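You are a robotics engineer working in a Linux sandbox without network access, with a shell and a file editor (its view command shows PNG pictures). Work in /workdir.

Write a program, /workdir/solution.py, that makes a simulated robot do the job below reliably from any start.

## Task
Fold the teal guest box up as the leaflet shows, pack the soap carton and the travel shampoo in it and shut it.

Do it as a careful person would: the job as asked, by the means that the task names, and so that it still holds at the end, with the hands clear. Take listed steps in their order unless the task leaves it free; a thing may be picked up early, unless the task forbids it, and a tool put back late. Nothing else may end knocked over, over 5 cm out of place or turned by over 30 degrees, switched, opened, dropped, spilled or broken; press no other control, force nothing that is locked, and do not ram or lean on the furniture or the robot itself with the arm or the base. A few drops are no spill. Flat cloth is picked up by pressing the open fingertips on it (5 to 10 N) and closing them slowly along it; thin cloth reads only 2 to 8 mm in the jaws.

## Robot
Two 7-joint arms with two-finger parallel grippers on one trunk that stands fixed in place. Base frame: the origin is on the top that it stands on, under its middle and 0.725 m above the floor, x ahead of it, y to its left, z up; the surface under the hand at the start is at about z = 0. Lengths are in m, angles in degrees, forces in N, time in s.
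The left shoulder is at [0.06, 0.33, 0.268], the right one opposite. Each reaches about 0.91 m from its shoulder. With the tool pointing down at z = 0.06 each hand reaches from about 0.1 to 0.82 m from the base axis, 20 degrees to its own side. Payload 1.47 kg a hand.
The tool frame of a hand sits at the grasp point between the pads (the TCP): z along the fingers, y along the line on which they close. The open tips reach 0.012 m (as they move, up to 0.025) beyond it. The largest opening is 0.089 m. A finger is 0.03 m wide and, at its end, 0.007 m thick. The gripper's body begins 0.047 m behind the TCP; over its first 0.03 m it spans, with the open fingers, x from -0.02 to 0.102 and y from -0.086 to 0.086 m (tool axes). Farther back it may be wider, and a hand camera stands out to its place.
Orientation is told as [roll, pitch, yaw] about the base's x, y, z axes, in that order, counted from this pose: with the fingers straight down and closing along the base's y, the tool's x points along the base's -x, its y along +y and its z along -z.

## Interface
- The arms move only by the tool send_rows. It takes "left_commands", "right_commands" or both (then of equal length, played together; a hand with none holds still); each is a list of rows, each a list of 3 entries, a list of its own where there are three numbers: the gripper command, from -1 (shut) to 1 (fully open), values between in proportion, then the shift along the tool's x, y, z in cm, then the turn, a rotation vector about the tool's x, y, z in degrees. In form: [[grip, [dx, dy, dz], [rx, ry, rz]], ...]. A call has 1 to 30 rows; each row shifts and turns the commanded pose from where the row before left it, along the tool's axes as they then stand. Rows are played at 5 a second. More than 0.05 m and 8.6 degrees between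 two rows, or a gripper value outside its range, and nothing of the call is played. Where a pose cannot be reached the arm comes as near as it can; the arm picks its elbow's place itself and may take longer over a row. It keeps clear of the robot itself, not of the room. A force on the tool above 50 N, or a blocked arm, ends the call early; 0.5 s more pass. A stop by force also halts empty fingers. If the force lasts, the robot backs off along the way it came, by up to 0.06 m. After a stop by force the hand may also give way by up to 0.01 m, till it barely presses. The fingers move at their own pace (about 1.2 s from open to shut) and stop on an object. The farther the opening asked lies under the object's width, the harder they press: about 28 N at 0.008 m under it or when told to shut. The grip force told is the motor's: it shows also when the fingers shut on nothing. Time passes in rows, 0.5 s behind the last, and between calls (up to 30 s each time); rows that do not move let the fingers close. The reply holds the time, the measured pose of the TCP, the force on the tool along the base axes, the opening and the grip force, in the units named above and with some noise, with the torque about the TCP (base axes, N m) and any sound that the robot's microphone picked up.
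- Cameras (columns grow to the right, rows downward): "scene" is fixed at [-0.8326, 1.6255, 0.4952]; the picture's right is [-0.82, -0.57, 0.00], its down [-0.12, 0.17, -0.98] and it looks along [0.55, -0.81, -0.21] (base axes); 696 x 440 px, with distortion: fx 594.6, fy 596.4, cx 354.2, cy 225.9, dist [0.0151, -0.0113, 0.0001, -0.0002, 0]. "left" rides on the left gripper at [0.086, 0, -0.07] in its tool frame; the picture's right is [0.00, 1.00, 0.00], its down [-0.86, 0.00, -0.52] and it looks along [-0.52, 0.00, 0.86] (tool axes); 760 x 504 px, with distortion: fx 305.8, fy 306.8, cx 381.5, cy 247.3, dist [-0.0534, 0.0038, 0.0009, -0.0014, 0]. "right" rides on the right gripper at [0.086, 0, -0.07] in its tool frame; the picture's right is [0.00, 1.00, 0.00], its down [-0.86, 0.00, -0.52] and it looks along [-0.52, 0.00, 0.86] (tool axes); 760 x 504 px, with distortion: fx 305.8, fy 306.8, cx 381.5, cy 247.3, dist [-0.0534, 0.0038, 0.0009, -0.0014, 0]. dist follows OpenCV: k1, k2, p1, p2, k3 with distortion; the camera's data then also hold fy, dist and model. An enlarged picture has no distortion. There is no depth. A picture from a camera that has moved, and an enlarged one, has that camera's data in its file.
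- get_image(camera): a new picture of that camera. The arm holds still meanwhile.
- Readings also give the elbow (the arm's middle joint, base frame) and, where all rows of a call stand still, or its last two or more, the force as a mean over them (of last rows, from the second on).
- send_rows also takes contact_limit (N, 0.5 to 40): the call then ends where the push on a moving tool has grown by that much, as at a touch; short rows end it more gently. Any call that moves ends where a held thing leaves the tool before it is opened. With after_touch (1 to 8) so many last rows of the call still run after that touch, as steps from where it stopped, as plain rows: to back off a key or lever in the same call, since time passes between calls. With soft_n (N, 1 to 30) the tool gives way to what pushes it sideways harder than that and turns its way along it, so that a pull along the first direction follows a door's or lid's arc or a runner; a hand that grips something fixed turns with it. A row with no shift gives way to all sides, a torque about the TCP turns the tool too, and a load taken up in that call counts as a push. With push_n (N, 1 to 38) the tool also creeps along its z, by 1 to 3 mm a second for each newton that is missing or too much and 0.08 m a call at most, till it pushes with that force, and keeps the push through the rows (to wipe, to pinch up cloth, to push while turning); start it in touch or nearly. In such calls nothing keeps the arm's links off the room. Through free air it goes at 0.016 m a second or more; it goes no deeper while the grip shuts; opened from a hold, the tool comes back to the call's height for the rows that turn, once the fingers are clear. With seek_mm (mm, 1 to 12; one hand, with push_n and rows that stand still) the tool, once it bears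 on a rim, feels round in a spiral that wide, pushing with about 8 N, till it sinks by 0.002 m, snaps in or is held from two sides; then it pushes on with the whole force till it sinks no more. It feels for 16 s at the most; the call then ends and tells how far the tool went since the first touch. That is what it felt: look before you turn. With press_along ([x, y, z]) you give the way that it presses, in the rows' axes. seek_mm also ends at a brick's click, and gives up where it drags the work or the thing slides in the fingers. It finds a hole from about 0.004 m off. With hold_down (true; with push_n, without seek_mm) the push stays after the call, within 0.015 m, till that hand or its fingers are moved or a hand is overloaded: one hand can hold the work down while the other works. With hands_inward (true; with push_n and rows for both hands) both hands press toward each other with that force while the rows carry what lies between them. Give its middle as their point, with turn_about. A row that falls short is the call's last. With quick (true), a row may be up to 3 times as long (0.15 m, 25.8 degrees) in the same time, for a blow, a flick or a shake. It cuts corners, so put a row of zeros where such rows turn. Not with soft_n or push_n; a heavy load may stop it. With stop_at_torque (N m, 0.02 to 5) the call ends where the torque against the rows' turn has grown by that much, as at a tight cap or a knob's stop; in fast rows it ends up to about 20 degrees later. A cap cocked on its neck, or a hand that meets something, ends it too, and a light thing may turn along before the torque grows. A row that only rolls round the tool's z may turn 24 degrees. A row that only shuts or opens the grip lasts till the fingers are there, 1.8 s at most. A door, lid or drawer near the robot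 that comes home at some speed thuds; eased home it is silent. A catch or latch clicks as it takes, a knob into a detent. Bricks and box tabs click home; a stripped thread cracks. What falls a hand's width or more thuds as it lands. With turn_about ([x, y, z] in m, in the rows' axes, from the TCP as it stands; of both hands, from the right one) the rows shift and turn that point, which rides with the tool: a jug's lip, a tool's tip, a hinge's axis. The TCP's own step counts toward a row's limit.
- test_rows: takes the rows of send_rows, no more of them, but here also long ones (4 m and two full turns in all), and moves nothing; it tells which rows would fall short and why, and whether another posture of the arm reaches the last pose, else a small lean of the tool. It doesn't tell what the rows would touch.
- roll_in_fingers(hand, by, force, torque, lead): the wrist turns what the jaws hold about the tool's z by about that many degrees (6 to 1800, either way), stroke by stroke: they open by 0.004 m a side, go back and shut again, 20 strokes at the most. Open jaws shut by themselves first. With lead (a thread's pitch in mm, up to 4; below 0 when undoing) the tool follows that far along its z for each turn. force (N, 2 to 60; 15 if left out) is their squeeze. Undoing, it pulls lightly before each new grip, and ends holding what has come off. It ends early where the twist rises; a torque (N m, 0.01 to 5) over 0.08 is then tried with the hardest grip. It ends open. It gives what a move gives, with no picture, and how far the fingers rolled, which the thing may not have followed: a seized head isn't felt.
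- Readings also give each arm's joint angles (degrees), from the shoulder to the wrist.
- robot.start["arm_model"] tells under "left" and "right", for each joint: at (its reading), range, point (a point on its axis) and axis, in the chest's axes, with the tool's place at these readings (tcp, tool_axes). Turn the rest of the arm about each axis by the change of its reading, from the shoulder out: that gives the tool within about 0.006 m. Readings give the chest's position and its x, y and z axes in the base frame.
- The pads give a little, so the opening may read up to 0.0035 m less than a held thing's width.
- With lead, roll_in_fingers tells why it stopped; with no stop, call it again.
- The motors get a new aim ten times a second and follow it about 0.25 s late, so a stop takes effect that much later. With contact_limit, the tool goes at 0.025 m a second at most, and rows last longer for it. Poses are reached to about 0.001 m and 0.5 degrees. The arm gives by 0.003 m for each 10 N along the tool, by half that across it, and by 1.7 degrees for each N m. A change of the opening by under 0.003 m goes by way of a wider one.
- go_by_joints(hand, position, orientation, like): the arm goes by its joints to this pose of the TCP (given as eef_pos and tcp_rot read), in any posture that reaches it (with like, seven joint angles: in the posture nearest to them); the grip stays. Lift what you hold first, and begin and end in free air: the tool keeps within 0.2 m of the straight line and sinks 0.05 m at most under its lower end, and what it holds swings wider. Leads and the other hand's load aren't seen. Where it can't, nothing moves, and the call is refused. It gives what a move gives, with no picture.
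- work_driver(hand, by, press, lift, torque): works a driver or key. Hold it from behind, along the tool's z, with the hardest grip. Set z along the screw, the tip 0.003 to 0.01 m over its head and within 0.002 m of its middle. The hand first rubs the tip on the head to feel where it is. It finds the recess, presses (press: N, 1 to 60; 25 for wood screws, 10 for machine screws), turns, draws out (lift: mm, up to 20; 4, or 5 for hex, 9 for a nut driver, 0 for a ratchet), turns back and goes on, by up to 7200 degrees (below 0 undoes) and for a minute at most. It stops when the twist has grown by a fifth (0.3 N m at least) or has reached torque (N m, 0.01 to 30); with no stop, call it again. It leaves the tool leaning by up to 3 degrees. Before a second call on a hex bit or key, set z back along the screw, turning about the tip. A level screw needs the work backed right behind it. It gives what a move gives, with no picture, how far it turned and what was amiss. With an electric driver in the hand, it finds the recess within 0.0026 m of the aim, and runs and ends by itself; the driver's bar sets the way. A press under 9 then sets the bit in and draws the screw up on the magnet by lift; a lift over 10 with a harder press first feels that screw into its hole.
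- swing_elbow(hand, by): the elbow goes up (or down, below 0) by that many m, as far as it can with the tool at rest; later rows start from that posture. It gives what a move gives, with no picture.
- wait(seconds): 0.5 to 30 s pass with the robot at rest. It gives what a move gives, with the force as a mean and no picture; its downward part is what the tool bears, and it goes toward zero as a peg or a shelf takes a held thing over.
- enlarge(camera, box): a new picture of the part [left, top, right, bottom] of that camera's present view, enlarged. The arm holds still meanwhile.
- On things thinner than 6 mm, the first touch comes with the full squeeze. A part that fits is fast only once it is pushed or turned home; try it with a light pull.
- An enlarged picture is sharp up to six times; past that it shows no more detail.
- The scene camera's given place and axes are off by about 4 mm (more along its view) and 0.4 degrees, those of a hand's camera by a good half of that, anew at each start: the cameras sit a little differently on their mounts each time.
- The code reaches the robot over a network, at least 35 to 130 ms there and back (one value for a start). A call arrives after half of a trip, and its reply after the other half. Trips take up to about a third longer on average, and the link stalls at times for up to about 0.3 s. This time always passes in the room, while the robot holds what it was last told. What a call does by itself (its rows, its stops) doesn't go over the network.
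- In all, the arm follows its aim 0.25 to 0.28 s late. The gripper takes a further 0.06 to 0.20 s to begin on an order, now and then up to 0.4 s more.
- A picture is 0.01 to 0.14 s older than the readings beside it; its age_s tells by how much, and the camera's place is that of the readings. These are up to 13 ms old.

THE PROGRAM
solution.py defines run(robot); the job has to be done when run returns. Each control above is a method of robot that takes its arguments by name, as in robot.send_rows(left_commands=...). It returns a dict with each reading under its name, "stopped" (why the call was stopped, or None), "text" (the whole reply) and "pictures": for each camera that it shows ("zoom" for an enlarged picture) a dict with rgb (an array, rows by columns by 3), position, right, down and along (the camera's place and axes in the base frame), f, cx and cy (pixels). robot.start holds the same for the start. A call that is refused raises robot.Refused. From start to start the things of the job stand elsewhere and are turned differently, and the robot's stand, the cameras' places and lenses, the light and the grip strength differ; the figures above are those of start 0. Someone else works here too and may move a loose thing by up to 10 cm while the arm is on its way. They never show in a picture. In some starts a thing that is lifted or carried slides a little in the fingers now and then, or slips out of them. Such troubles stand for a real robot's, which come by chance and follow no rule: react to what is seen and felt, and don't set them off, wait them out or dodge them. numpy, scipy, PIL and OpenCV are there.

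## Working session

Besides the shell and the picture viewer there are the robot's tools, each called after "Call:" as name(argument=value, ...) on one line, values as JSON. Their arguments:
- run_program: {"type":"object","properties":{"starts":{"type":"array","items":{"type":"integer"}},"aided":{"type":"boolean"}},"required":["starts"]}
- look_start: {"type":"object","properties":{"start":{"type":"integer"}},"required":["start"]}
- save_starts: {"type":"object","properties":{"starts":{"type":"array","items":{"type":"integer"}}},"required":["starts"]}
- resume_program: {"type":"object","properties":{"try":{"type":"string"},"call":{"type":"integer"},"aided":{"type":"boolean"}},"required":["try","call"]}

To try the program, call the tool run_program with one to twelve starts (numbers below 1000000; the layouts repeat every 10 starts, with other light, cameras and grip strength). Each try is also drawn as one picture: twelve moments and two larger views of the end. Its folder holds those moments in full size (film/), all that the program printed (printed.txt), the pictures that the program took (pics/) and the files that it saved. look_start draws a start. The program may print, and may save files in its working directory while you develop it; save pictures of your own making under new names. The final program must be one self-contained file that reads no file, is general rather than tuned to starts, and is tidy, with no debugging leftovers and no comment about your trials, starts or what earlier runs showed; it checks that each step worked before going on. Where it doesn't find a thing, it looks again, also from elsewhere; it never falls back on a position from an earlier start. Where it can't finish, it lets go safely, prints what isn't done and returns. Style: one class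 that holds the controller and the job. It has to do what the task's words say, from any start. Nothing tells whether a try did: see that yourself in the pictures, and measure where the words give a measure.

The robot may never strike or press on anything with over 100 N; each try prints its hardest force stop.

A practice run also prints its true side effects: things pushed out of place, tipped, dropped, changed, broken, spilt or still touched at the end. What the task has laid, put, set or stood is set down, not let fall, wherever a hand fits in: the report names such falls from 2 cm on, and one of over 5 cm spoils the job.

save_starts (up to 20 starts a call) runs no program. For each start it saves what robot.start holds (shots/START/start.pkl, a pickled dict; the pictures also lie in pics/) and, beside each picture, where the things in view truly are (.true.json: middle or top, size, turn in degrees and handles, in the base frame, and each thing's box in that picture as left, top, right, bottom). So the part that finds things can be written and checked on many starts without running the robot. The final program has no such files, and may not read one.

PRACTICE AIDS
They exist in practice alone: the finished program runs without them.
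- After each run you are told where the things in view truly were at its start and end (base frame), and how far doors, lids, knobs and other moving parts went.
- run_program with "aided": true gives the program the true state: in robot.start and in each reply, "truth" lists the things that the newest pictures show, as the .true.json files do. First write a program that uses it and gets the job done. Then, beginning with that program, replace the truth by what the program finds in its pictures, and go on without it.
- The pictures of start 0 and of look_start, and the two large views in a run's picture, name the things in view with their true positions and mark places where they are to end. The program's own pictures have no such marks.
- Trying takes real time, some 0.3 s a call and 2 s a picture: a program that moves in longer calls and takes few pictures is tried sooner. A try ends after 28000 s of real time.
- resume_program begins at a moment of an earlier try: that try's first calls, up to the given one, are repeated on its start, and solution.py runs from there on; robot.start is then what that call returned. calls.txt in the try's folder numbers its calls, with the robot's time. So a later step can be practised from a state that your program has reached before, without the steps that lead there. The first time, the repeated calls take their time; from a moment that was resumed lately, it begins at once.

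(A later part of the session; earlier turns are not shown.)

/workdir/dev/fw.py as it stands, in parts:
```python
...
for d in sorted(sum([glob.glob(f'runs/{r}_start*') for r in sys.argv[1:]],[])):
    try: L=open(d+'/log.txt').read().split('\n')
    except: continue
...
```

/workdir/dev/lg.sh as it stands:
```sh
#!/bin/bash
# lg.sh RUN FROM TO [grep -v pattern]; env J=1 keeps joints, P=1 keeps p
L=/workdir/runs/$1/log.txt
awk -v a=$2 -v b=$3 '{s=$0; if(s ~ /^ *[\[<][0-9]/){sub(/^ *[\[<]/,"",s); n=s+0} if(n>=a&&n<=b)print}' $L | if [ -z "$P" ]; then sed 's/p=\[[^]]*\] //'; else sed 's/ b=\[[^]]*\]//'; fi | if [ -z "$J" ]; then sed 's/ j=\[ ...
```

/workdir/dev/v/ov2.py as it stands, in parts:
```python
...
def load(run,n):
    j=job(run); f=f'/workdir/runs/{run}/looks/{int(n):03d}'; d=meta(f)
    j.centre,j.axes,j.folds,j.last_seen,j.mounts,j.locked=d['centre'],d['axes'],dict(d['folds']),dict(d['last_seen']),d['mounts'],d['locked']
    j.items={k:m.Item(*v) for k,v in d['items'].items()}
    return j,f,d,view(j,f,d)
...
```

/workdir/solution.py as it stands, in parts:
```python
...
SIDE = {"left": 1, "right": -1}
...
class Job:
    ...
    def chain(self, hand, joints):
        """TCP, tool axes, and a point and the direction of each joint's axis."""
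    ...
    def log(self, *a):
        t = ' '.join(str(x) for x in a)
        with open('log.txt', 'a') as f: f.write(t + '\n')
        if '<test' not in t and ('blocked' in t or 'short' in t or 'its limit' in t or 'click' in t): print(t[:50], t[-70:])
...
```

```bash
cd /workdir; grep -H "passed its limit" runs/04[0-9]_*/log.txt | sed -E 's/runs\///; s/\/log.txt//; s/p=\[[^]]*\]//; s/F=\[[^]]*\]//; s/j=\[[^]]*\]//; s/the force on the tool passed its//; s/  +/ /g' | cut -c1-200; grep -h "hardest press" runs/04*/printed.txt | sort | uniq -c | head; echo; for r in runs/048_*; do grep -A1 "check_box<pinch" $r/log.txt | grep -E "^ *\([0-9]+\)" | tail -1; done; cat dev/src/70_lid.py
```

```text
040_start1:[134 213s] press_against<lever<fold_flap l b=[159.7 83.6 0.4] e=[-1.6 1.3 0. ]/0 w=0.0 O=[-1 -3 6] row 3 (right hand): limit at 56 N 
040_start1:[139 222s] press_against<lever<fold_flap l b=[155.8 82.4 0.6] e=[-0.4 0.7 0.2]/0 w=0.0 O=[ 0 -4 7] row 3 (right hand): limit at 53 N 
040_start1:[150 246s] press_against<lever<fold_flap l b=[141. 82.1 0.4] e=[-0.1 0.8 0. ]/0 w=0.0 O=[-1 -3 6] row 3 (right hand): limit at 52 N 
040_start1:[168 274s] press_on<hold_down<pin_for r b=[-57.7 79.6 1.5] e=[2.3 3.9 3. ]/0 w=0.2 row 4 (right hand): limit at 54 N 
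040_start17:[30 54s] press_on<hold_down<pin_for r b=[-19.1 11.8 1.8] e=[-0.2 0.9 3.5]/0 w=0.0 row 2 (right hand): limit at 50 N 
040_start2:[137 231s] press_against<lever<fold_flap l b=[152.9 81.8 0.3] e=[0.2 0.4 0. ]/0 w=0.2 O=[ 0 -2 6] row 3 (right hand): limit at 53 N 
040_start2:[140 236s] press_against<lever<fold_flap l b=[153.4 81.6 0.4] e=[0.4 0.9 0.1]/0 w=0.2 O=[-1 -3 7] row 1 (right hand): limit at 53 N 
040_start2:[159 279s] press_against<lever<fold_flap l b=[159.3 81.4 -0.1] e=[ 0.6 0. -0.1]/0 w=0.2 O=[-1 -4 8] row 3 (right hand): limit at 58 N 
040_start2:[166 293s] press_against<lever<fold_flap l b=[153.5 81.6 0.2] e=[0.4 2.5 0.2]/0 w=0.2 O=[-1 -3 8] row 1 (right hand): limit at 55 N 
040_start22:[126 209s] press_against<lever<fold_flap l b=[157.2 82.7 0.5] e=[-0.7 -1. 0.2]/0 w=0.0 O=[-2 -2 6] row 3 (right hand): limit at 57 N 
040_start4:[157 217s] press_against<lever<fold_flap l b=[161.9 82.2 2.2] e=[-0.2 0.4 0. ]/0 w=0.0 O=[ 0 -3 6] row 3 (right hand): limit at 50 N 
040_start4:[160 222s] press_against<lever<fold_flap l b=[161.8 81.1 2.3] e=[0.9 0.3 0.1]/0 w=0.0 O=[-1 -4 8] row 1 (right hand): limit at 51 N 
040_start4:[213 320s] pinch<carry<repeat l b=[ 55.7 -68.8 60.4] e=[ 5.3 1. 31.7]/0 w=59.9 row 3 (left hand): limit at 50 N 
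040_start9:[56 87s] drag<raise_a_handle<repeat l b=[-36.6 -7.2 1.7] e=[ 0.5 23.5 4.4]/1 w=89.0 row 7 (left hand): limit at 50 N 
041_start102:[217 350s] fold_flap<crease_once<step r b=[-215.6 -0.7 16.9] e=[ 2. -50.5 -20.7]/0 w=0.1 row 4 (left hand): limit at 50 N 
041_start103:[347 566s] travel<crease_rim<mend r b=[-88.7 1. 118.7] e=[-1. -1.1 40.8]/1 w=89.0 O=[-2 1 3] row 14 (right hand): limit at 50 N 
041_start103:[368 599s] travel<crease_rim<mend r b=[-85.5 -0.6 124.6] e=[ 0.6 -0.2 46.7]/1 w=88.8 row 14 (right hand): limit at 50 N 
041_start103:[369 600s] rise<hands_off<repeat l b=[ 51.9 -1.7 102.7] e=[ 0.7 0.4 -114.9]/1 w=0.1 O=[ 0 -2 1] row 5 (right hand): limit at 50 N 
041_start103:[399 634s] travel<crease_rim<mend r b=[-87. 0.8 122.4] e=[-0.7 -1.5 44.5]/1 w=88.7 row 14 (left hand): limit at 50 N 
041_start103:[402 638s] travel<crease_rim<mend r b=[-86.4 -1.8 114.3] e=[ 1.8 -0.8 36.4]/1 w=88.7 row 3 (left hand): limit at 50 N 
041_start107:[141 227s] fold_flap<crease_once<step l b=[218. 1.4 15.6] e=[ -1.4 53. -22. ]/0 w=0.3 row 4 (right hand): limit at 50 N 
041_start108:[260 426s] touch_down<lever<fold_flap r b=[-230.2 -1. -0.1] e=[0.9 1.2 1.9]/1 w=0.1 row 3 (right hand): limit at 50 N 
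041_start109:[265 418s] travel<crease_rim<repeat l b=[163.4 -1.8 25.5] e=[ 1.9 -0.9 10.6]/1 w=89.0 row 14 (left hand): limit at 50 N 
041_start117:[205 364s] crease_rim<repeat<crease_side_flaps r b=[-91.9 -0.2 73.3] e=[ 0.2 -0.3 18.1]/0 w=7.8 row 2 (left hand): limit at 50 N 
041_start117:[210 371s] crease_rim<repeat<crease_side_flaps r b=[-103. -0.9 54.7] e=[ 0.5 45.3 47.3]/13 w=2.5 row 5 (left hand): limit at 50 N 
041_start117:[293 535s] travel<crease_rim<mend l b=[ 83.8 -0.2 128.4] e=[ 0.2 -1.4 50.5]/0 w=88.8 O=[-1 -2 5] row 14 (left hand): limit at 50 N 
041_start117:[295 538s] rise<hands_off<repeat r b=[-50.1 -0.6 193. ] e=[ 0.7 0.6 -29.4]/1 w=0.1 row 6 (left hand): limit at 50 N 
041_start117:[313 566s] travel<crease_rim<mend l b=[ 86.1 -1.9 124.1] e=[ 1.9 1. 46.2]/0 w=88.8 O=[ 0 -3 7] row 14 (left hand): limit at 50 N 
041_start117:[332 595s] travel<crease_rim<mend l b=[ 84. -4.9 118.3] e=[ 4.9 -1.4 40.4]/1 w=88.8 O=[-1 0 4] row 14 (left hand): limit at 52 N 
043_start202:[53 83s] lever<fold_flap<crease_once l b=[ -20.2 -130.1 9. ] e=[ 30. 9.7 -36.2]/12 w=0.1 row 9 (right hand): limit at 50 N 
043_start202:[199 329s] touch_down<lever<fold_flap l b=[233.2 -1.3 -0.1] e=[1.2 1.8 1.9]/0 w=0.0 row 3 (left hand): limit at 50 N 
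043_start204:[168 230s] touch_down<lever<fold_flap l b=[231. 0.3 -0.1] e=[-0.3 -0.4 1.9]/0 w=0.0 row 3 (left hand): limit at 50 N 
043_start205:[214 324s] touch_down<lever<fold_flap l b=[230.5 -0.2 -0.5] e=[ 0.2 -0.9 1.5]/0 w=0.1 row 3 (left hand): limit at 50 N 
043_start206:[157 257s] touch_down<lever<fold_flap l b=[232.3 0.2 -0.2] e=[-0.2 0.9 1.8]/0 w=0.0 row 3 (left hand): limit at 50 N 
043_start206:[280 450s] crease_rim<repeat<crease_side_flaps r b=[-92.2 -0.5 73.8] e=[ 0.5 -0.6 18.6]/0 w=8.1 row 2 (left hand): limit at 50 N 
043_start206:[284 458s] crease_rim<repeat<crease_side_flaps r b=[-96.3 1.1 55.4] e=[-0.7 52. 48. ]/14 w=2.5 row 3 (left hand): limit at 50 N 
043_start206:[287 462s] crease_rim<repeat<crease_side_flaps r b=[-109.8 0.3 52.7] e=[-0.1 38.4 45.2]/12 w=2.3 row 5 (left hand): limit at 50 N 
043_start206:[290 467s] crease_rim<repeat<crease_side_flaps r b=[-129.1 -0.7 43.5] e=[ 0.8 19.2 36. ]/8 w=1.8 O=[-1 0 4] row 7 (left hand): limit at 50 N 
043_start209:[71 111s] rise<drag<raise_a_handle r b=[ 44.1 -61.4 85.8] e=[ 18.4 63.6 -14.2]/1 w=88.7 row 3 (left hand): limit at 50 N 
043_start209:[96 146s] drag<raise_a_handle<repeat l b=[-34.4 1.7 1.8] e=[24.2 59.2 4.7]/0 w=88.8 row 6 (left hand): limit at 50 N 
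043_start211:[227 369s] crease_rim<repeat<crease_side_flaps r b=[-91.4 -0.5 73.2] e=[ 0.6 0.2 18. ]/0 w=8.2 row 2 (left hand): limit at 50 N 
043_start211:[230 374s] crease_rim<repeat<crease_side_flaps r b=[-91.6 0.6 56. ] e=[-0.6 0. 0.8]/1 w=2.4 row 7 (left hand): limit at 50 N 
043_start219:[65 103s] rise<drag<raise_a_handle r b=[ 43.4 -62.1 104. ] e=[18.8 63.3 4. ]/1 w=88.7 row 3 (left hand): limit at 50 N 
043_start219:[89 136s] drag<raise_a_handle<repeat l b=[-31.4 0.9 1.7] e=[12.7 47.4 4.6]/1 w=89.0 row 5 (left hand): limit at 50 N 
044_start300:[276 439s] crease_rim<repeat<crease_rim_till_it_stays r b=[-90.5 -0.7 74.8] e=[ 0.7 1.1 19.6]/0 w=7.9 row 2 (left hand): limit at 50 N 
044_start300:[280 446s] crease_rim<repeat<crease_rim_till_it_stays r b=[-103.7 -0.3 53.4] e=[-0. 44.6 46. ]/13 w=2.5 row 5 (left hand): limit at 50 N 
044_start300:[346 568s] pinch<raise_back<lock_walls l b=[91.6 42.4 64.4] e=[19.9 3.1 26.4]/2 w=37.6 row 3 (left hand): limit at 58 N 
044_start300:[385 632s] pinch<raise_back<lock_walls l b=[92.3 49.7 57.1] e=[12.6 3.7 19. ]/2 w=35.1 row 3 (left hand): limit at 56 N 
044_start302:[142 235s] touch_down<lever<fold_flap l b=[232.3 0.5 -0.1] e=[-0.5 0.9 1.9]/1 w=0.0 O=[0 0 3] row 3 (left hand): limit at 50 N 
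044_start304:[260 299s] fold_flap<crease_once<step l b=[218.3 0.7 13.1] e=[ -1.1 53.2 -24.5]/1 w=0.0 row 4 (right hand): limit at 50 N 
044_start304:[262 301s] press_on<fold_flap<crease_once r b=[-49.8 -1.1 1.9] e=[0.4 0.8 3.6]/0 w=0.2 row 2 (right hand): limit at 50 N 
044_start304:[263 302s] press_on<fold_flap<crease_once r b=[-49.1 -1.5 1.8] e=[ 0.4 0.7 -0.1]/0 w=0.2 row 3 (right hand): limit at 50 N 
044_start304:[429 596s] pinch<raise_back<lock_walls l b=[93. 40.6 71.4] e=[23.8 4. 33.3]/2 w=38.1 row 3 (left hand): limit at 66 N 
044_start308:[378 622s] pinch<raise_back<lock_walls r b=[-94.5 43.4 55.9] e=[19.7 -4.3 17.9]/2 w=41.8 row 3 (right hand): limit at 55 N 
046_start400:[115 184s] fold_flap<crease_once<raise_a_handle l b=[17.4 46.6 1.9] e=[-184.2 -2.3 -4.1]/87 w=0.1 row 2 (left hand): limit at 50 N 
046_start400:[233 369s] touch_down<lever<fold_flap l b=[231.6 -0.7 -0.3] e=[0.7 0.2 1.7]/0 w=0.0 row 3 (left hand): limit at 50 N 
046_start404:[236 155s] set_gap<pick<move_away r b=[-224.2 -137.2 10.8] e=[-3.8 2.8 -0.6]/1 w=65.3 row 4 (right hand): limit at 153 N 
046_start408:[241 403s] touch_down<lever<fold_flap r b=[-231.7 1.1 -0.1] e=[-1.1 -0.3 1.9]/0 w=0.0 row 3 (right hand): limit at 50 N 
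048_start503:[222 329s] touch_down<lever<fold_flap l b=[230.7 -0.7 -0.2] e=[ 0.7 -0.6 1.8]/0 w=0.2 row 3 (left hand): limit at 50 N 
048_start503:[308 466s] touch_down<lever<fold_flap r b=[-230.5 0.9 0. ] e=[-0.9 0.9 2. ]/0 w=0.0 row 3 (right hand): limit at 50 N 
048_start504:[83 132s] fold_flap<crease_once<raise_a_handle r b=[-77.4 -37.9 19. ] e=[ 1.3 -1.3 10.9]/1 w=0.0 O=[ 1 -1 4] row 29 (right hand): limit at 52 N 
048_start507:[129 210s] touch_down<lever<fold_flap l b=[230.8 0. -0.2] e=[-0. -0.6 1.8]/0 w=0.0 row 3 (left hand): limit at 50 N 

   (444) ok 24/29(29) err -0.6 -0.5 0.2  
   (351) ok 24/28(33) err 0.1 3.0 0.2  
   (361) ok 26/30(32) err 0.6 1.4 0.1  
   (497) ok 26/31(32) err -0.1 1.9 0.8  
   (417) ok 26/30(33) err 0.1 2.1 -0.0  
   (425) ok 24/28(29) err 1.0 2.1 -0.3  
   (425) ok 27/32(33) err 1.7 1.5 0.4  
   (425) ok 24/26(26) err 1.0 -0.5 -0.3  
   (463) ok 22/26(32) err -0.1 2.9 0.2  
   (375) ok 24/29(32) err 0.8 1.2 -0.2  
   (343) ok 26/27(31) err 0.7 1.7 -0.1  
   (409) ok 23/27(33) err -0.1 1.4 0.5  
    # ------------------------------------------------------------------ the lid

    def lid_lean(self):
        """How far the lid leans forward from upright."""
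        return self.folds["back"] + self.folds["lid"] - 90

    def leaning(self, lean, tuck=0.0):
        return {"lid": 90 - self.folds["back"] + lean, "tuck": tuck}

    def tuck_grasp(self, side, lean=HELD, tuck=0.0):
        outward = 10 if self.roomy(HANDS[side < 0]) else 5
        axes = tool(side * X, -Y * cosd(outward) - side * X * sind(outward))
        return self.on_panel("tuck", [side * 57, 259, CARD / 2], axes, self.leaning(lean, tuck))

    def take_lid(self, side):
        """A finger behind the tuck flap's edge stands the lid up; then the hand pinches the flap."""
        hand, grasp, poses = HANDS[side < 0], self.tuck_grasp(side), []
        for lean in np.linspace(min(self.lid_lean(), -10) - 7, 0, 8):
            gap = np.interp(lean, [-25, 0], [OPEN, 0.03])
            along = side * np.interp(lean, [-40, 0], [45 * self.roomy(hand), 45])
            edge = self.on_panel("tuck", [along, 284, 0], folds=self.leaning(lean)).tip
            poses.append(Pose(edge - self.axes[:, 1] * gap / 2 - Z * 0.023, tool(side * self.axes[:, 0]), gap))
        poses.append(grasp._replace(gap=0.02))
        self.make_room(hand, poses[0].tip, grasp.tip)
        self.travel(hand, poses[0], poses[0].tip[2] + 0.05, then=poses)
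        self.move(hand, *poses[1:], speed=0.06)
        self.grip_card(hand)
        self.folds.update(self.leaning(HELD))

    def sweep_wing(self, name, angle):
        """Creases a wing of the held lid right round against it; past square the hand turns with it."""
        side, poses = name[1], []
        hand, hinge = HANDS[side < 0], self.on_panel("lid", [side * 82.5, 192, CARD / 2])
        outward, up, forward = (hinge.axes * [side, 1, 1]).T
        for reached in np.linspace(min(self.folds[name], 70) - 15, angle, 18):
            along = outward * cosd(reached) + forward * sind(reached)
            normal = outward * sind(reached) - forward * cosd(reached)
            away = np.interp(reached, [90, 140], [0, 10])
            axes = tool(outward if reached < 90 else normal, -up * cosd(away) - forward * sind(away))
            poses.append(Pose(hinge.tip + (30 * along + stand_off(normal @ axes[:, :2]) * normal) / 1000, axes, 0.0))
        outside = Pose(hinge.tip + outward * 0.06 + forward * 0.03, poses[0].axes, 0.0)
        self.travel(hand, poses[0], 0.18, then=poses)
        self.move(hand, *poses[1:], speed=0.06, spin=30)
        self.peek('swept', hand)  #dbg
        back = [pose for pose in poses[-2::-1] if np.dot(pose.axes[:, 0], outward) < 0.999]
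        self.move(hand, *back, outside, speed=0.06, spin=30)
        self.rise(hand, 0.18)
        self.folds[name] = springs_back_to(name, angle)
        self.confirm(hand)

    def crease_wing(self, side):
        for _ in range(2):
            if not self.stays_up(("wing", side)):
                self.crease_once(("wing", side), self.sweep_wing)

    def crease_lid_flaps(self):
        side = self.roomy_side
        first, second = HANDS[side < 0], HANDS[side > 0]
        self.bring_to(BOX_WORK, 0.02)
        self.overview(first)
        self.take_lid(side)
        self.crease_wing(-side)
        top, rest, _ = CREASES["tuck"]
        creasing = [self.tuck_grasp(-side, -5 - 43 * share, top * share) for share in np.linspace(0, 1, 12)]
        self.pinch(second, self.tuck_grasp(-side), creasing, gap=0.035)
        self.let_go(first)
        self.crease_wing(side)
        self.move(second, creasing[0], speed=0.06, spin=20)
        self.folds.update(self.leaning(-5))
        front = Pose(self.on_panel("front", [side * 58, -103, CARD / 2]).tip, tool(-side * self.axes[:, 0]), 0.0)
        centre, yaw = np.array([CLOSING[0], side * CLOSING[1], 0.0]), 90 + side * CLOSING[2]
        turning = self.carried_poses(front, centre, yaw)[0]
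        self.pinch(first, front, turning, gap=0.03)
        self.move(second, *creasing[1:], creasing[-1], creasing[-1], speed=0.06, spin=20)
        self.peek('tuck', second); self.peek('tuck', first)  #dbg
        self.move(second, self.tuck_grasp(-side, -30, 75), self.tuck_grasp(-side, -12, rest), speed=0.06, spin=20)
        self.let_go(second, 0.05)
        self.folds.update(self.leaning(-11, rest))
        self.travel(second, Pose(np.array([0.3, -side * 0.22, 0.24]), tool(X), 0.08), 0.24)
        self.move(first, *turning, lifted(turning[-1], -0.001), speed=0.06, spin=25)
        self.set_frame(centre, yaw)
        self.let_go(first, 0.03)
        self.confirm(second)

    def ready_to_shut(self):
        off = wrap(heading(self.axes[:, 0]) - 90 - self.roomy_side * CLOSING[2])
        return abs(off) < 12 and np.linalg.norm(self.centre[:2] - [CLOSING[0], self.roomy_side * CLOSING[1]]) < 0.03

    def prepare_lid(self):
        self.repeat(self.crease_lid_flaps, self.ready_to_shut, "the lid's flaps could not be creased")

    def lid_presser(self, lean):
        """One fingertip on the lid's back; once the lid is low, the other stands behind the box and backs it."""
        along, back = np.interp(lean, [0, AJAR, 92], [95, 72, 80]), np.interp(lean, [-20, AJAR, 92], [15, 99.3 - AJAR, 8.5])
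        axes = turn(self.axes[:, 0], -back) @ tool(self.axes[:, 0] * np.sign(self.axes[0, 0]))
        touch = self.on_panel("lid", [0, 116.3 + along, 0], folds=self.leaning(lean)).tip
        return Pose(touch + axes[:, 1] * np.sign(axes[:, 1] @ self.axes[:, 1]) * 0.04, axes, 0.08)

    def from_the_front(self, point):
        """Open fingers that lean away from the box's front, their near corners either side of `point`."""
        axes = turn(self.axes[:, 0], 28) @ tool(-self.axes[:, 1])
        return Pose(point + axes[:, 0] * FINGER / 2, axes, 0.06)

    def shut_lid(self):
        """One hand lowers the lid; the other keeps the box from sliding and then bends the tuck flap in."""
        pusher, presser = HANDS[self.roomy_side < 0], HANDS[self.roomy_side > 0]
        stop = self.from_the_front(self.on_panel("front", [0, -100, -2.5]).tip)
        aside = self.from_the_front(self.at(0, -105, 42))
        high = self.from_the_front(self.at(0, -105, 135))
        self.travel(pusher, high, 0.12, then=[aside, stop, aside])
        self.check_box(pusher)
        stop = self.from_the_front(self.on_panel("front", [0, -100, -2.5]).tip)
        self.move(pusher, aside, stop, speed=0.08)
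        lowering = [self.lid_presser(lean) for lean in np.linspace(self.lid_lean() - 14, AJAR, 14)]
        self.travel(presser, lowering[0], 0.23, then=lowering + [self.lid_presser(92)])
        self.move(presser, *lowering[1:], speed=0.06, spin=20)
        self.peek('ajar', presser)  #dbg
        self.move(pusher, aside, high, speed=0.08)
        self.folds.update(self.leaning(AJAR, self.folds["tuck"]))
        if not self.look(self.view(pusher)) or self.lid_lean() < AJAR - 8:
            self.move(presser, *lowering[-2::-1], speed=0.06, spin=20)
            raise Failed("the lid's wings do not enter the box")
        bending = [self.from_the_front(self.on_panel("tuck", [0, 274, 0], folds=self.leaning(AJAR, tuck)).tip)
                   for tuck in np.linspace(self.folds["tuck"] - 20, 108, 14)]
        self.move(pusher, *bending, speed=0.04)
        self.peek('bent', presser); self.peek('bent', pusher)  #dbg
        self.move(presser, *[self.lid_presser(lean) for lean in (62, 65, 68)], speed=0.03, spin=15)
        self.peek('entered', presser)  #dbg
        self.move(pusher, self.shifted(pusher, -self.axes[:, 1] * 0.05 + Z * 0.015), high, speed=0.06)
        self.peek('released', pusher)  #dbg
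        self.move(presser, *[self.lid_presser(lean) for lean in (76, 82, 87, 93, 93)], speed=0.025, spin=15)
        self.peek('pressed', pusher)  #dbg
        self.move(presser, self.shifted(presser, self.axes[:, 1] * 0.004 + Z * 0.02), speed=0.03)
        self.rise(presser, 0.16)
        self.folds.update(self.leaning(92, 84))
        self.confirm(pusher)

    def close_box(self):
        self.repeat(self.shut_lid, lambda: self.lid_lean() > 82, "the lid does not stay shut", tries=2)
```

```bash
cd /workdir; P=1 J=1 W=230 dev/lg.sh 048_start504 8 62 "<item\|<test\|<route"; echo; P=1 J=1 W=230 dev/lg.sh 048_start514 14 62 "<item\|<test"
```

```text
8 by_joints<travel<survey r p=[0.29 -0.14 0.24] b= e=[0.2 0.3 -0.4]/0 F=[-0.1,0.3,0.4] w=88.7 j=[-3 -44 34 143 23 76 107] 
9 travel<survey r p=[0.29 -0.14 0.209] b= e=[-0.5 0.5 -0.8]/0 F=[-0.8,-0.3,-0.6] w=88.7 j=[-3 -43 36 147 25 71 106] 
 <10> survey: box=[0.18,0.03,0.001] yaw=27.0 tilt=0
 <11> survey: box=[0.18,0.03,0.001] yaw=27.0 tilt=0
 <find_box [np.float64(0.96)]
 (11) survey err -0.9 0.8 -0.5 soap:[2 1] shampoo:[-1 1] 
 <11> DONE find the box,the soap and the shampoo
 <way shampoo right 1 0 0 -1.028
 <way shampoo right -1 0 0 -1.028
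 <way shampoo right 1 -15 0 -1.031
 <way shampoo right 1 15 0 -1.031
 <way shampoo right -1 -15 0 -1.031
 <way shampoo right -1 15 0 -1.031
 <way shampoo right 1 -30 0 -1.019
 <way shampoo right 1 30 0 -1.079
 <way shampoo right -1 -30 0 -1.019
 <way shampoo right -1 30 0 -1.079
 <way shampoo left 1 0 0 -1.028
 <way shampoo left -1 0 0 -1.028
 <way shampoo right 1 -42 0 -0.517
 <way shampoo right 1 42 0 -1.134
 <way shampoo right -1 -42 0 -0.517
 <way shampoo right -1 42 0 -1.134
 <way shampoo right 1 -52 0 0.003
 <pick shampoo right 1 -52
18 travel<pick<move_away r p=[0.29 -0.14 0.21] e=[-0.4 0.2 -0.1]/0 F=[0.1,0.1,-0.2] w=57.4 j=[-3 -43 35 146 24 73 106] 
19 by_joints<travel<pick r p=[0.17 -0.222 0.1] e=[-0.1 0.4 -0.2]/0 F=[-0.1,-0.2,0.1] w=57.4 j=[-70 -41 83 149 39 103 164] 
20 travel<pick<move_away r p=[0.17 -0.222 0.064] e=[-0. 0.6 -0.6]/0 F=[0.4,-0.5,-0.6] w=57.4 j=[-78 -44 94 149 44 100 160] 
 <21> check_item<pick: box=[0.18,0.03,0.001] yaw=27.0 tilt=0
22 pick<move_away r p=[0.143 -0.217 0.042] e=[-0. -0.2 -0.7]/0 F=[0.1,0.3,0.1] w=57.4 j=[-74 -45 96 154 49 96 160] 
23 pick<move_away r p=[0.133 -0.215 0.034] e=[24.3 -5. 18.9]/0 F=[0.8,-0.5,2.7] w=58.1 j=[-73 -45 97 155 51 95 160] row 5 (right hand): touch
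 <23> MISHAP a finger came down on the shampoo
24 rise<hands_off r p=[0.134 -0.215 0.1] e=[1.1 0.2 0.2]/0 F=[1.1,-0.1,0.0] w=57.6 CROWD3=0.005 j=[-59 -46 76 155 42 106 164] 
25 travel<survey l p=[0.3 0.16 0.24] e=[0.1 -0.4 -0.1]/0 F=[0.5,-0.1,0.4] w=88.7 j=[55 -38 -16 145 -10 72 45] 
26 travel<survey r p=[0.132 -0.215 0.1] e=[-0.1 0.1 -0.1]/0 F=[0.0,0.1,0.6] w=88.9 CROWD3=0.006 j=[-58 -46 77 156 43 105 164] 
27 by_joints<travel<survey r p=[0.3 -0.16 0.24] e=[0.3 -0.5 0.2]/0 F=[-1.2,0.7,-0.4] w=88.9 j=[-6 -45 33 144 23 77 12] 
 <28> survey: box=[0.18,0.03,0.001] yaw=27.0 tilt=0
 <29> survey: box=[0.18,0.03,0.001] yaw=27.0 tilt=0
30 travel<survey l p=[0.291 0.139 0.211] e=[0.7 -1.1 0.6]/0 F=[-0.6,0.4,-0.4] w=88.7 j=[35 -34 4 148 2 66 127] 
31 by_joints<travel<survey r p=[0.29 -0.14 0.24] e=[0.1 -0.4 -0.2]/0 F=[0.4,0.3,0.0] w=88.9 j=[-3 -44 34 143 23 76 107] 
32 travel<survey r p=[0.289 -0.139 0.21] e=[-1.1 0.8 -0.2]/0 F=[0.1,0.4,0.6] w=88.9 j=[-3 -43 36 148 25 71 107] 
 <33> survey: box=[0.18,0.03,0.001] yaw=27.0 tilt=0
 <34> survey: box=[0.18,0.03,0.001] yaw=27.0 tilt=0
 <find_box [np.float64(0.95),np.float64(0.95)]
 (34) survey err -0.9 0.9 -0.5 soap:[2 1] shampoo:[-1 1] 
 <way shampoo right -1 0 0 -1.02
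 <way shampoo right 1 0 0 -1.02
 <way shampoo right -1 -15 0 -0.051
 <way shampoo right -1 15 0 -1.057
 <way shampoo right 1 -15 0 -1.02
 <way shampoo right 1 15 0 -1.057
 <way shampoo right -1 -30 0 0.002
 <pick shampoo right -1 -30
37 travel<pick<move_away r p=[0.29 -0.14 0.209] e=[0.1 -0.1 -0.6]/0 F=[0.0,0.3,0.6] w=67.9 j=[-3 -43 35 147 24 72 106] 
38 by_joints<travel<pick r p=[0.208 -0.261 0.1] e=[-0.8 -0.3 0.4]/0 F=[0.3,-0.8,0.6] w=67.9 j=[-20 -29 32 159 21 78 0] 
39 travel<pick<move_away r p=[0.207 -0.262 0.08] e=[-1.4 -0.6 0.6]/0 F=[0.3,-1.1,0.1] w=67.9 j=[-20 -26 34 161 21 73 1] 
 <40> check_item<pick: box=[0.18,0.03,0.001] yaw=27.0 tilt=0
41 pick<move_away r p=[0.193 -0.261 0.049] e=[0.3 -0.7 -0.2]/0 F=[0.3,-0.6,-0.1] w=67.9 j=[-20 -23 35 166 24 66 1] 
42 pick<move_away r p=[0.171 -0.258 0.01] e=[0.9 -0.7 -0.5]/0 F=[1.3,-0.1,-0.4] w=67.9 j=[-18 -16 38 170 26 54 2] 
43 set_gap<pick<move_away r p=[0.17 -0.257 0.01] e=[0.1 0.2 -0.3]/0 F=[0.4,-0.6,0.6] w=42.2 j=[-18 -18 38 170 26 56 2] 
44 pick<move_away r p=[0.19 -0.26 0.054] e=[-0.1 0.1 -1.2]/0 F=[-0.1,-0.3,-0.6] w=42.2 j=[-18 -25 34 165 23 68 2] 
45 rise<travel<bring_over r p=[0.19 -0.261 0.059] e=[0.3 -0.3 -0.9]/0 F=[0.2,0.4,-1.6] w=42.2 j=[-18 -26 33 165 23 70 2] 
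46 by_joints<travel<bring_over r p=[0.29 -0.346 0.06] e=[0.5 -0.9 0.5]/0 F=[-0.5,-0.3,-1.4] w=42.2 j=[-66 -25 39 164 46 64 27] 
47 touch_down<put_aside<move_away r p=[0.289 -0.345 0.01] e=[-0.3 0.4 3.1]/0 F=[0.0,0.4,1.3] w=42.2 j=[-67 -10 42 165 48 49 24] row 11 (right hand): touch
48 set_gap<release<put_aside r p=[0.29 -0.345 0.01] e=[0.2 0.4 0.3]/0 F=[1.1,0.1,1.0] w=47.6 j=[-67 -10 42 165 48 48 24] 
49 rise<release<put_aside r p=[0.288 -0.344 0.099] e=[-1.1 1.3 -1.]/0 F=[0.0,0.1,0.6] w=47.6 j=[-63 -33 33 162 43 73 30] 
50 by_joints<true_up<rise r p=[0.289 -0.345 0.1] e=[-0.1 -0.1 0.]/0 F=[0.3,0.4,0.7] w=47.6 j=[-62 -32 32 162 42 73 31] 
 <51> release: box=[0.18,0.03,0.001] yaw=27.0 tilt=0
 (51) ok 122/139(138) err -0.6 1.7 -0.7 {'shampoo'}
 <way shampoo right 1 0 0 0.009
 <pick shampoo right 1 0
54 travel<pick<move_away r p=[0.287 -0.323 0.091] e=[-0.2 1.2 0.2]/0 F=[-0.3,-0.1,0.4] w=67.6 j=[-12 -44 16 172 15 51 -99] 
 <55> check_item<pick: box=[0.18,0.03,0.001] yaw=27.0 tilt=0
56 pick<move_away r p=[0.287 -0.323 0.055] e=[-1.4 -0.4 -1.2]/0 F=[-0.3,-0.3,-1.0] w=67.6 j=[-11 -36 18 175 16 40 -99] 
57 pick<move_away r p=[0.287 -0.323 0.01] e=[-1.7 -0.2 -0.7]/0 F=[0.2,-1.1,-0.8] w=67.6 j=[-11 -21 19 177 17 24 -99] 
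58 set_gap<pick<move_away r p=[0.289 -0.322 0.011] e=[-0.2 0.1 -0.1]/0 F=[-0.6,-0.7,0.5] w=42.1 j=[-11 -23 19 177 17 26 -98] 
59 pick<move_away r p=[0.288 -0.322 0.062] e=[-0.7 0.8 0.9]/0 F=[0.3,-0.7,-1.2] w=42.1 j=[-12 -39 18 174 16 44 -99] 
60 travel<bring_over<put_aside r p=[0.291 -0.345 0.062] e=[1.2 -0.3 0.7]/0 F=[0.4,0.6,-0.9] w=42.1 j=[-15 -38 15 174 13 43 -103] 
61 touch_down<put_aside<move_away r p=[0.289 -0.345 0.009] e=[-0.7 -0.4 2.5]/0 F=[-0.7,0.4,0.2] w=42.1 j=[-15 -22 16 177 14 25 -103] row 11 (right hand): touch
62 set_gap<release<put_aside r p=[0.289 -0.345 0.009] e=[-0.1 0.4 -0.4]/0 F=[-0.1,0.0,0.3] w=47.7 j=[-15 -22 16 177 14 24 -103] 

18 travel<pick<move_away r p=[0.29 -0.14 0.21] e=[0.5 0.3 0.4]/0 F=[0.1,0.5,-0.1] w=58.1 j=[-3 -43 35 146 24 73 107] 
 <route right [0.001]
19 by_joints<travel<pick r p=[0.172 -0.225 0.1] e=[-0.2 -0.5 -0.1]/0 F=[0.3,0.9,-0.6] w=58.1 j=[-71 -38 83 149 38 101 166] 
20 travel<pick<move_away r p=[0.173 -0.224 0.064] e=[0.1 -0. 0.4]/0 F=[1.0,0.0,-0.1] w=58.1 j=[-79 -42 94 149 43 98 162] 
 <21> check_item<pick: box=[0.18,0.03,0.001] yaw=27.0 tilt=0
22 pick<move_away r p=[0.145 -0.219 0.041] e=[-0.5 -0.5 -1.4]/0 F=[0.0,0.1,0.2] w=58.1 j=[-75 -42 96 154 48 95 161] 
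23 pick<move_away r p=[0.112 -0.211 0.015] e=[1.4 0.3 0.3]/0 F=[-0.6,0.5,-0.6] w=58.1 j=[-72 -42 102 158 55 91 161] 
24 set_gap<pick<move_away r p=[0.111 -0.212 0.015] e=[0.4 -0.1 0.1]/0 F=[0.2,-0.4,0.1] w=42.0 j=[-72 -42 101 158 54 91 161] 
25 pick<move_away r p=[0.143 -0.217 0.05] e=[1.1 0.4 0.4]/0 F=[0.2,0.3,-1.5] w=42.0 j=[-73 -42 93 154 46 96 162] 
26 rise<travel<bring_over r p=[0.142 -0.218 0.06] e=[0.1 -0.7 0.1]/0 F=[-0.2,-0.3,0.3] w=42.0 j=[-70 -42 89 154 45 98 163] 
 <route right [0.054,0.157,0.071,0.178,0.096,0.088,0.08,0.202,0.086,0.088]
27 rise<travel<travel r p=[0.142 -0.217 0.114] e=[0. 0. -6.9]/0 F=[0.2,-0.2,-0.8] w=42.0 j=[-60 -44 74 153 39 107 165] right hand out of reach,approached as far as the arm can: row 2 (row 2: the arm would meet the robot's body; sh
 <refused right [0.1417 -0.2174 0.1206] it found no way there; nothing moved
 <route right [0.001]
29 by_joints<travel<travel r p=[0.206 -0.33 0.11] e=[-83.5 14.6 -10.6]/46 F=[0.5,-0.4,0.9] w=32.4 j=[-34 -14 60 150 -6 85 159] ght hand): the held thing left the tool
 <29> MISHAP the right arm did not get where it was sent
30 travel<survey l p=[0.301 0.16 0.239] e=[0.9 0.3 -0.8]/0 F=[-0.9,-0.7,-0.5] w=88.7 j=[55 -38 -16 145 -10 72 45] 
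31 travel<survey r p=[0.206 -0.332 0.11] e=[-0.5 -1.2 0.3]/0 F=[-0.2,-0.6,0.6] w=89.0 j=[-34 -14 59 153 -6 83 159] 
 <route right [0.001]
32 by_joints<travel<survey r p=[0.3 -0.16 0.24] e=[-0.1 0.3 0.3]/0 F=[-0.3,0.5,0.1] w=89.0 j=[-6 -44 32 144 22 77 13] 
 <33> survey: box=[0.18,0.03,0.001] yaw=27.0 tilt=0
 <34> survey: box=[0.18,0.03,0.001] yaw=27.0 tilt=0
35 travel<survey l p=[0.291 0.14 0.208] e=[0.9 -0.5 -1.8]/0 F=[0.1,0.2,-0.6] w=88.7 j=[35 -34 4 148 2 66 128] 
 <route right [0.001]
36 by_joints<travel<survey r p=[0.29 -0.14 0.24] e=[0.1 0.5 -0.5]/0 F=[0.1,-0.4,0.3] w=89.0 j=[-3 -44 34 143 23 76 107] 
37 travel<survey r p=[0.29 -0.141 0.21] e=[0.1 -1.2 -0.1]/0 F=[0.3,0.0,-0.5] w=89.0 j=[-3 -43 36 148 25 71 106] 
 <38> survey: box=[0.18,0.03,0.001] yaw=27.0 tilt=0
 <39> survey: box=[0.18,0.03,0.001] yaw=27.0 tilt=0
 <find_box [np.float64(0.96),np.float64(0.96)]
 (39) survey err -0.7 -0.0 -0.1 soap:[-1 0] shampoo:[2 -2] 
 <way shampoo right -1 0 0 -0.113
 <way shampoo right 1 0 0 -0.113
 <way shampoo right -1 -15 0 -0.032
 <way shampoo right -1 15 0 -1.038
 <way shampoo right 1 -15 0 -0.032
 <way shampoo right 1 15 0 -1.038
 <way shampoo right 1 30 0 -1.047
 <way shampoo right -1 -30 0 0.016
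 <pick shampoo right -1 -30
42 travel<pick<move_away r p=[0.29 -0.141 0.21] e=[0.2 -0.8 -0.2]/0 F=[0.3,0.9,0.3] w=67.7 j=[-3 -43 35 147 24 73 106] 
 <route right [0.001]
43 by_joints<travel<pick r p=[0.24 -0.31 0.099] e=[-0.8 -0.1 -0.7]/0 F=[-0.1,0.9,1.3] w=67.7 j=[-21 -22 12 158 16 73 12] 
44 travel<pick<move_away r p=[0.24 -0.31 0.08] e=[-0.8 0.2 0.4]/0 F=[-0.3,0.8,0.1] w=67.7 j=[-21 -19 13 159 16 69 12] 
 <45> check_item<pick: box=[0.18,0.03,0.001] yaw=27.0 tilt=0
46 pick<move_away r p=[0.226 -0.3 0.05] e=[-1.1 0.2 0.6]/0 F=[-0.4,-0.1,-0.7] w=67.7 j=[-19 -17 14 164 18 62 12] 
47 pick<move_away r p=[0.208 -0.289 0.01] e=[0.1 -0.4 -0.1]/0 F=[0.1,-0.5,0.3] w=67.7 j=[-17 -11 16 168 22 52 11] 
48 set_gap<pick<move_away r p=[0.207 -0.29 0.01] e=[-0.7 -1. -0.5]/0 F=[-0.1,0.1,-0.1] w=42.1 j=[-17 -12 15 168 21 53 11] 
49 pick<move_away r p=[0.224 -0.3 0.055] e=[-0.7 -1.1 -0.2]/0 F=[-0.1,0.3,-0.4] w=42.1 j=[-19 -19 13 163 18 64 12] 
50 rise<travel<bring_over r p=[0.224 -0.3 0.06] e=[-0.6 -0.9 -0.]/0 F=[0.3,-0.1,-0.7] w=42.1 j=[-19 -20 13 163 17 66 12] 
 <route right [0.001]
51 by_joints<travel<bring_over r p=[0.289 -0.346 0.06] e=[-0.2 -0.7 -0.]/0 F=[-0.3,0.3,-0.2] w=42.1 j=[-66 -25 39 164 46 64 27] 
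52 touch_down<put_aside<move_away r p=[0.29 -0.346 0.009] e=[0.9 -0.6 2.5]/0 F=[0.1,0.5,0.8] w=42.1 j=[-67 -10 42 164 47 48 24] row 11 (right hand): touch
53 set_gap<release<put_aside r p=[0.289 -0.345 0.009] e=[-0.1 0.1 -0.5]/0 F=[0.7,0.6,0.7] w=48.3 j=[-67 -9 42 165 48 48 24] 
54 rise<release<put_aside r p=[0.29 -0.346 0.099] e=[0.4 -0.7 -0.5]/0 F=[0.2,0.4,0.3] w=48.3 j=[-63 -32 33 162 43 73 30] 
 <55> release: box=[0.18,0.03,0.001] yaw=27.0 tilt=0
 (55) ok 122/139(140) err -0.7 -0.3 -0.1 {'shampoo'}
 <way shampoo right 1 0 0 0.01
 <pick shampoo right 1 0
58 travel<pick<move_away r p=[0.291 -0.323 0.091] e=[0.3 0.6 -0.1]/0 F=[0.2,-0.3,-0.4] w=68.3 j=[-14 -43 19 172 17 51 -101] 
 <59> check_item<pick: box=[0.18,0.03,0.001] yaw=27.0 tilt=0
60 pick<move_away r p=[0.29 -0.323 0.055] e=[-0.4 0.7 -0.8]/0 F=[-0.6,-0.8,-0.1] w=68.3 j=[-13 -35 20 175 18 40 -101] 
61 pick<move_away r p=[0.29 -0.324 0.011] e=[-0.2 0.2 -0.1]/0 F=[0.0,-0.1,-0.4] w=68.3 j=[-14 -21 22 176 19 24 -101] 
62 set_gap<pick<move_away r p=[0.291 -0.323 0.01] e=[0.7 0.7 -1.]/0 F=[0.2,-0.1,-0.6] w=41.9 j=[-14 -22 22 176 18 26 -101] 
```

```bash
cd /workdir; cat > /tmp/w.py <<'EOF'
import pickle,types,numpy as np,os,glob,re,sys
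m=types.ModuleType('sol'); exec(compile(open('/workdir/solution.py').read(),'solution.py','exec'),m.__dict__); m.FAKE=True
os.chdir('/tmp')
class R: Refused=Exception
np.set_printoptions(precision=3,suppress=True)
for run in sorted(glob.glob('/workdir/runs/048_start*')+glob.glob('/workdir/runs/046_start*')):
    st=int(run.split('start')[1])%10
    r=R(); r.start=pickle.load(open(f'/workdir/shots/{st}/start.pkl','rb')); j=m.Job(r)
    best={}
    for l in open(run+'/log.txt'):
        k=re.match(r'\[(\d+) \d+s\] (\S+) ([lr]) p=.* j=\[([^\]]*)\]',l)
        if not k: continue
        h='left' if k[3]=='l' else 'right'; q=np.array(k[4].split(),float); tcp,fr,P,A=j.chain(h,q)
        w=max(m.SIDE[h]*P[4:,1])+0.05
        cam=m.SIDE[h]*(tcp+fr@np.array([0.11,0,-0.08]))[1]+0.02
        if max(w,cam)>best.get(h,(0,))[0] and int(k[1])>11: best[h]=(round(max(w,cam),3),round(w,3),k[1],k[2][:30],q.astype(int).tolist())
    print(run[-12:],{h:round(j.room[h],2) for h in m.HANDS},min(best.values()))
EOF
python3 /tmp/w.py
```

```text
046_start400 {'left': np.float64(0.73), 'right': 0.42} (np.float64(0.441), np.float64(0.441), '30', 'rise<hands_off<repeat', [-29, -40, 12, 168, 26, 59, -125])
046_start401 {'left': np.float64(0.73), 'right': 0.42} (np.float64(0.384), np.float64(0.305), '22', 'travel<park<make_room', [-6, -46, 27, 168, 23, 57, 91])
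046_start403 {'left': 0.42, 'right': np.float64(0.73)} (np.float64(0.395), np.float64(0.395), '18', 'by_joints<travel<park', [-9, -45, 6, 170, 5, 55, -8])
046_start404 {'left': np.float64(0.73), 'right': 0.42} (np.float64(0.361), np.float64(0.361), '43', 'by_joints<travel<pick', [7, -51, 0, 158, 0, 73, 7])
046_start405 {'left': 0.42, 'right': np.float64(0.73)} (np.float64(0.395), np.float64(0.395), '36', 'by_joints<travel<park', [-9, -45, 6, 170, 5, 55, -8])
046_start407 {'left': np.float64(0.55), 'right': np.float64(0.52)} (np.float64(0.469), np.float64(0.447), '336', 'pick<pack_one<repeat', [-52, -22, 44, 173, 10, 35, 135])
046_start408 {'left': 0.42, 'right': np.float64(0.73)} (np.float64(0.437), np.float64(0.437), '401', 'travel<pick<pack_one', [23, -50, -38, 171, -34, 57, -69])
046_start415 {'left': 0.42, 'right': np.float64(0.73)} (np.float64(0.397), np.float64(0.397), '58', 'travel<fold_flap<raise_a_handl', [-9, -47, 5, 169, 5, 58, -8])
046_start417 {'left': np.float64(0.55), 'right': np.float64(0.52)} (np.float64(0.39), np.float64(0.39), '298', 'by_joints<travel<pick', [-39, -57, 42, 171, 38, 64, -122])
046_start425 {'left': 0.42, 'right': np.float64(0.73)} (np.float64(0.397), np.float64(0.397), '60', 'travel<fold_flap<raise_a_handl', [-9, -47, 5, 169, 5, 58, -8])
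046_start427 {'left': np.float64(0.55), 'right': np.float64(0.52)} (np.float64(0.467), np.float64(0.447), '320', 'pick<pack_one<repeat', [-28, -17, 13, 173, -10, 36, 149])
046_start437 {'left': np.float64(0.55), 'right': np.float64(0.52)} (np.float64(0.41), np.float64(0.41), '320', 'pick<pack_one<repeat', [-33, -40, 33, 173, 29, 46, -118])
048_start500 {'left': np.float64(0.73), 'right': 0.42} (np.float64(0.443), np.float64(0.443), '29', 'travel<bring_over<put_aside', [-29, -32, 14, 171, 30, 49, -128])
048_start501 {'left': np.float64(0.73), 'right': 0.42} (np.float64(0.384), np.float64(0.305), '293', 'travel<park<make_room', [-18, -50, 38, 166, 33, 62, 82])
048_start502 {'left': np.float64(0.73), 'right': 0.42} (np.float64(0.5), np.float64(0.442), '25', 'by_joints<travel<bring_over', [-26, -32, 11, 171, 28, 48, 54])
048_start503 {'left': 0.42, 'right': np.float64(0.73)} (np.float64(0.395), np.float64(0.395), '17', 'by_joints<travel<park', [-9, -45, 6, 170, 5, 55, -8])
048_start504 {'left': np.float64(0.73), 'right': 0.42} (np.float64(0.515), np.float64(0.485), '48', 'set_gap<release<put_aside', [-67, -10, 42, 165, 48, 48, 24])
048_start505 {'left': 0.42, 'right': np.float64(0.73)} (np.float64(0.513), np.float64(0.482), '25', 'by_joints<travel<bring_over', [-66, -25, 39, 164, 46, 64, 27])
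048_start506 {'left': 0.42, 'right': np.float64(0.73)} (np.float64(0.484), np.float64(0.484), '28', 'touch_down<put_aside<move_away', [-66, -10, 41, 165, 47, 48, -156])
048_start507 {'left': np.float64(0.55), 'right': np.float64(0.52)} (np.float64(0.425), np.float64(0.425), '309', 'by_joints<true_up<rise', [14, -44, -26, 170, -22, 53, -80])
048_start508 {'left': 0.42, 'right': np.float64(0.73)} (np.float64(0.5), np.float64(0.442), '36', 'travel<fold_flap<raise_a_handl', [-35, -41, 18, 167, 30, 61, 52])
048_start509 {'left': np.float64(0.71), 'right': 0.42} (np.float64(0.395), np.float64(0.395), '16', 'by_joints<travel<park', [-9, -46, 6, 170, 5, 55, -8])
048_start511 {'left': np.float64(0.73), 'right': 0.42} (np.float64(0.384), np.float64(0.304), '288', 'travel<park<make_room', [-18, -52, 38, 166, 33, 64, 82])
048_start514 {'left': np.float64(0.73), 'right': 0.42} (np.float64(0.519), np.float64(0.487), '52', 'touch_down<put_aside<move_away', [-67, -10, 42, 164, 47, 48, 24])
```

```bash
cd /workdir; ls runs/048_start505/looks | grep png | head -8 | tr '\n' ' '; P=1 J=1 W=200 dev/lg.sh 048_start505 22 36 "<item\|<test\|<way"; python3 - <<'EOF'
import cv2,numpy as np,glob
ims=[cv2.imread(glob.glob(f'/workdir/shots/{s}/pics/*scene.png')[0]) for s in (5,4,6,2,8,0)]
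ims=[cv2.resize(i,(696,440)) for i in ims]
cv2.imwrite('/tmp/a.png',np.vstack([np.hstack(ims[i:i+2]) for i in (0,2,4)]))
EOF
```

```text
006.png 007.png 012.png 013.png 019.png 030.png 034.png 043.png 22 set_gap<pick<move_away l p=[0.11 0.151 0.01] e=[-0.7 -0. -0.3]/0 F=[0.3,0.6,1.4] w=42.2 j=[10 -6 70 158 2 54 -9] 
23 pick<move_away l p=[0.112 0.132 0.056] e=[-0.4 1.1 0.6]/0 F=[-0.2,-0.5,-0.5] w=42.2 j=[16 -16 64 152 10 66 -17] 
24 rise<travel<bring_over l p=[0.113 0.131 0.06] e=[0.5 -0.1 0.1]/0 F=[-0.2,0.2,0.6] w=42.2 j=[17 -17 63 152 11 67 -17] 
 <route left [0.001]
25 by_joints<travel<bring_over l p=[0.289 0.345 0.06] e=[-0.3 0.3 -0.4]/0 F=[0.0,-1.1,-0.6] w=42.2 j=[-66 -25 39 164 46 64 27] 
26 touch_down<put_aside<move_away l p=[0.29 0.344 0.01] e=[0.2 -0.8 4.]/0 F=[-0.5,-0.5,-0.3] w=42.2 j=[-67 -10 43 165 48 49 24] row 11 (left hand): touch
27 set_gap<release<put_aside l p=[0.29 0.345 0.012] e=[0.1 0.1 1.4]/0 F=[-0.6,-0.4,0.9] w=47.3 j=[-67 -10 43 165 48 49 24] 
28 rise<release<put_aside l p=[0.288 0.345 0.102] e=[-1.2 -0.3 1.9]/0 F=[-0.5,0.6,1.2] w=47.3 j=[-63 -34 33 162 43 74 30] 
29 by_joints<true_up<rise l p=[0.29 0.344 0.1] e=[0.2 -0.7 0.2]/0 F=[0.4,-0.4,-0.3] w=47.3 j=[-62 -32 32 162 42 73 31] 
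 <30> release: box=[0.153,-0.119,0.001] yaw=-97.0 tilt=0
 (30) ok 127/145(144) err 1.9 -0.5 -0.6 {'shampoo'}
 <pick shampoo left 1 0
33 travel<pick<move_away l p=[0.289 0.322 0.091] e=[-0.9 -0.1 0.]/0 F=[0.0,0.9,0.0] w=67.8 j=[-12 -43 17 172 15 51 -100] 
 <34> check_item<pick: box=[0.153,-0.119,0.001] yaw=-97.0 tilt=0
35 pick<move_away l p=[0.29 0.321 0.057] e=[0.1 -0.4 0.5]/0 F=[0.2,-0.7,-0.1] w=67.8 j=[-12 -35 19 175 16 40 -99] 
36 pick<move_away l p=[0.29 0.322 0.011] e=[0.4 -0.1 -0.2]/0 F=[0.9,-0.3,-0.2] w=67.8 j=[-12 -21 20 176 17 24 -99] 
```

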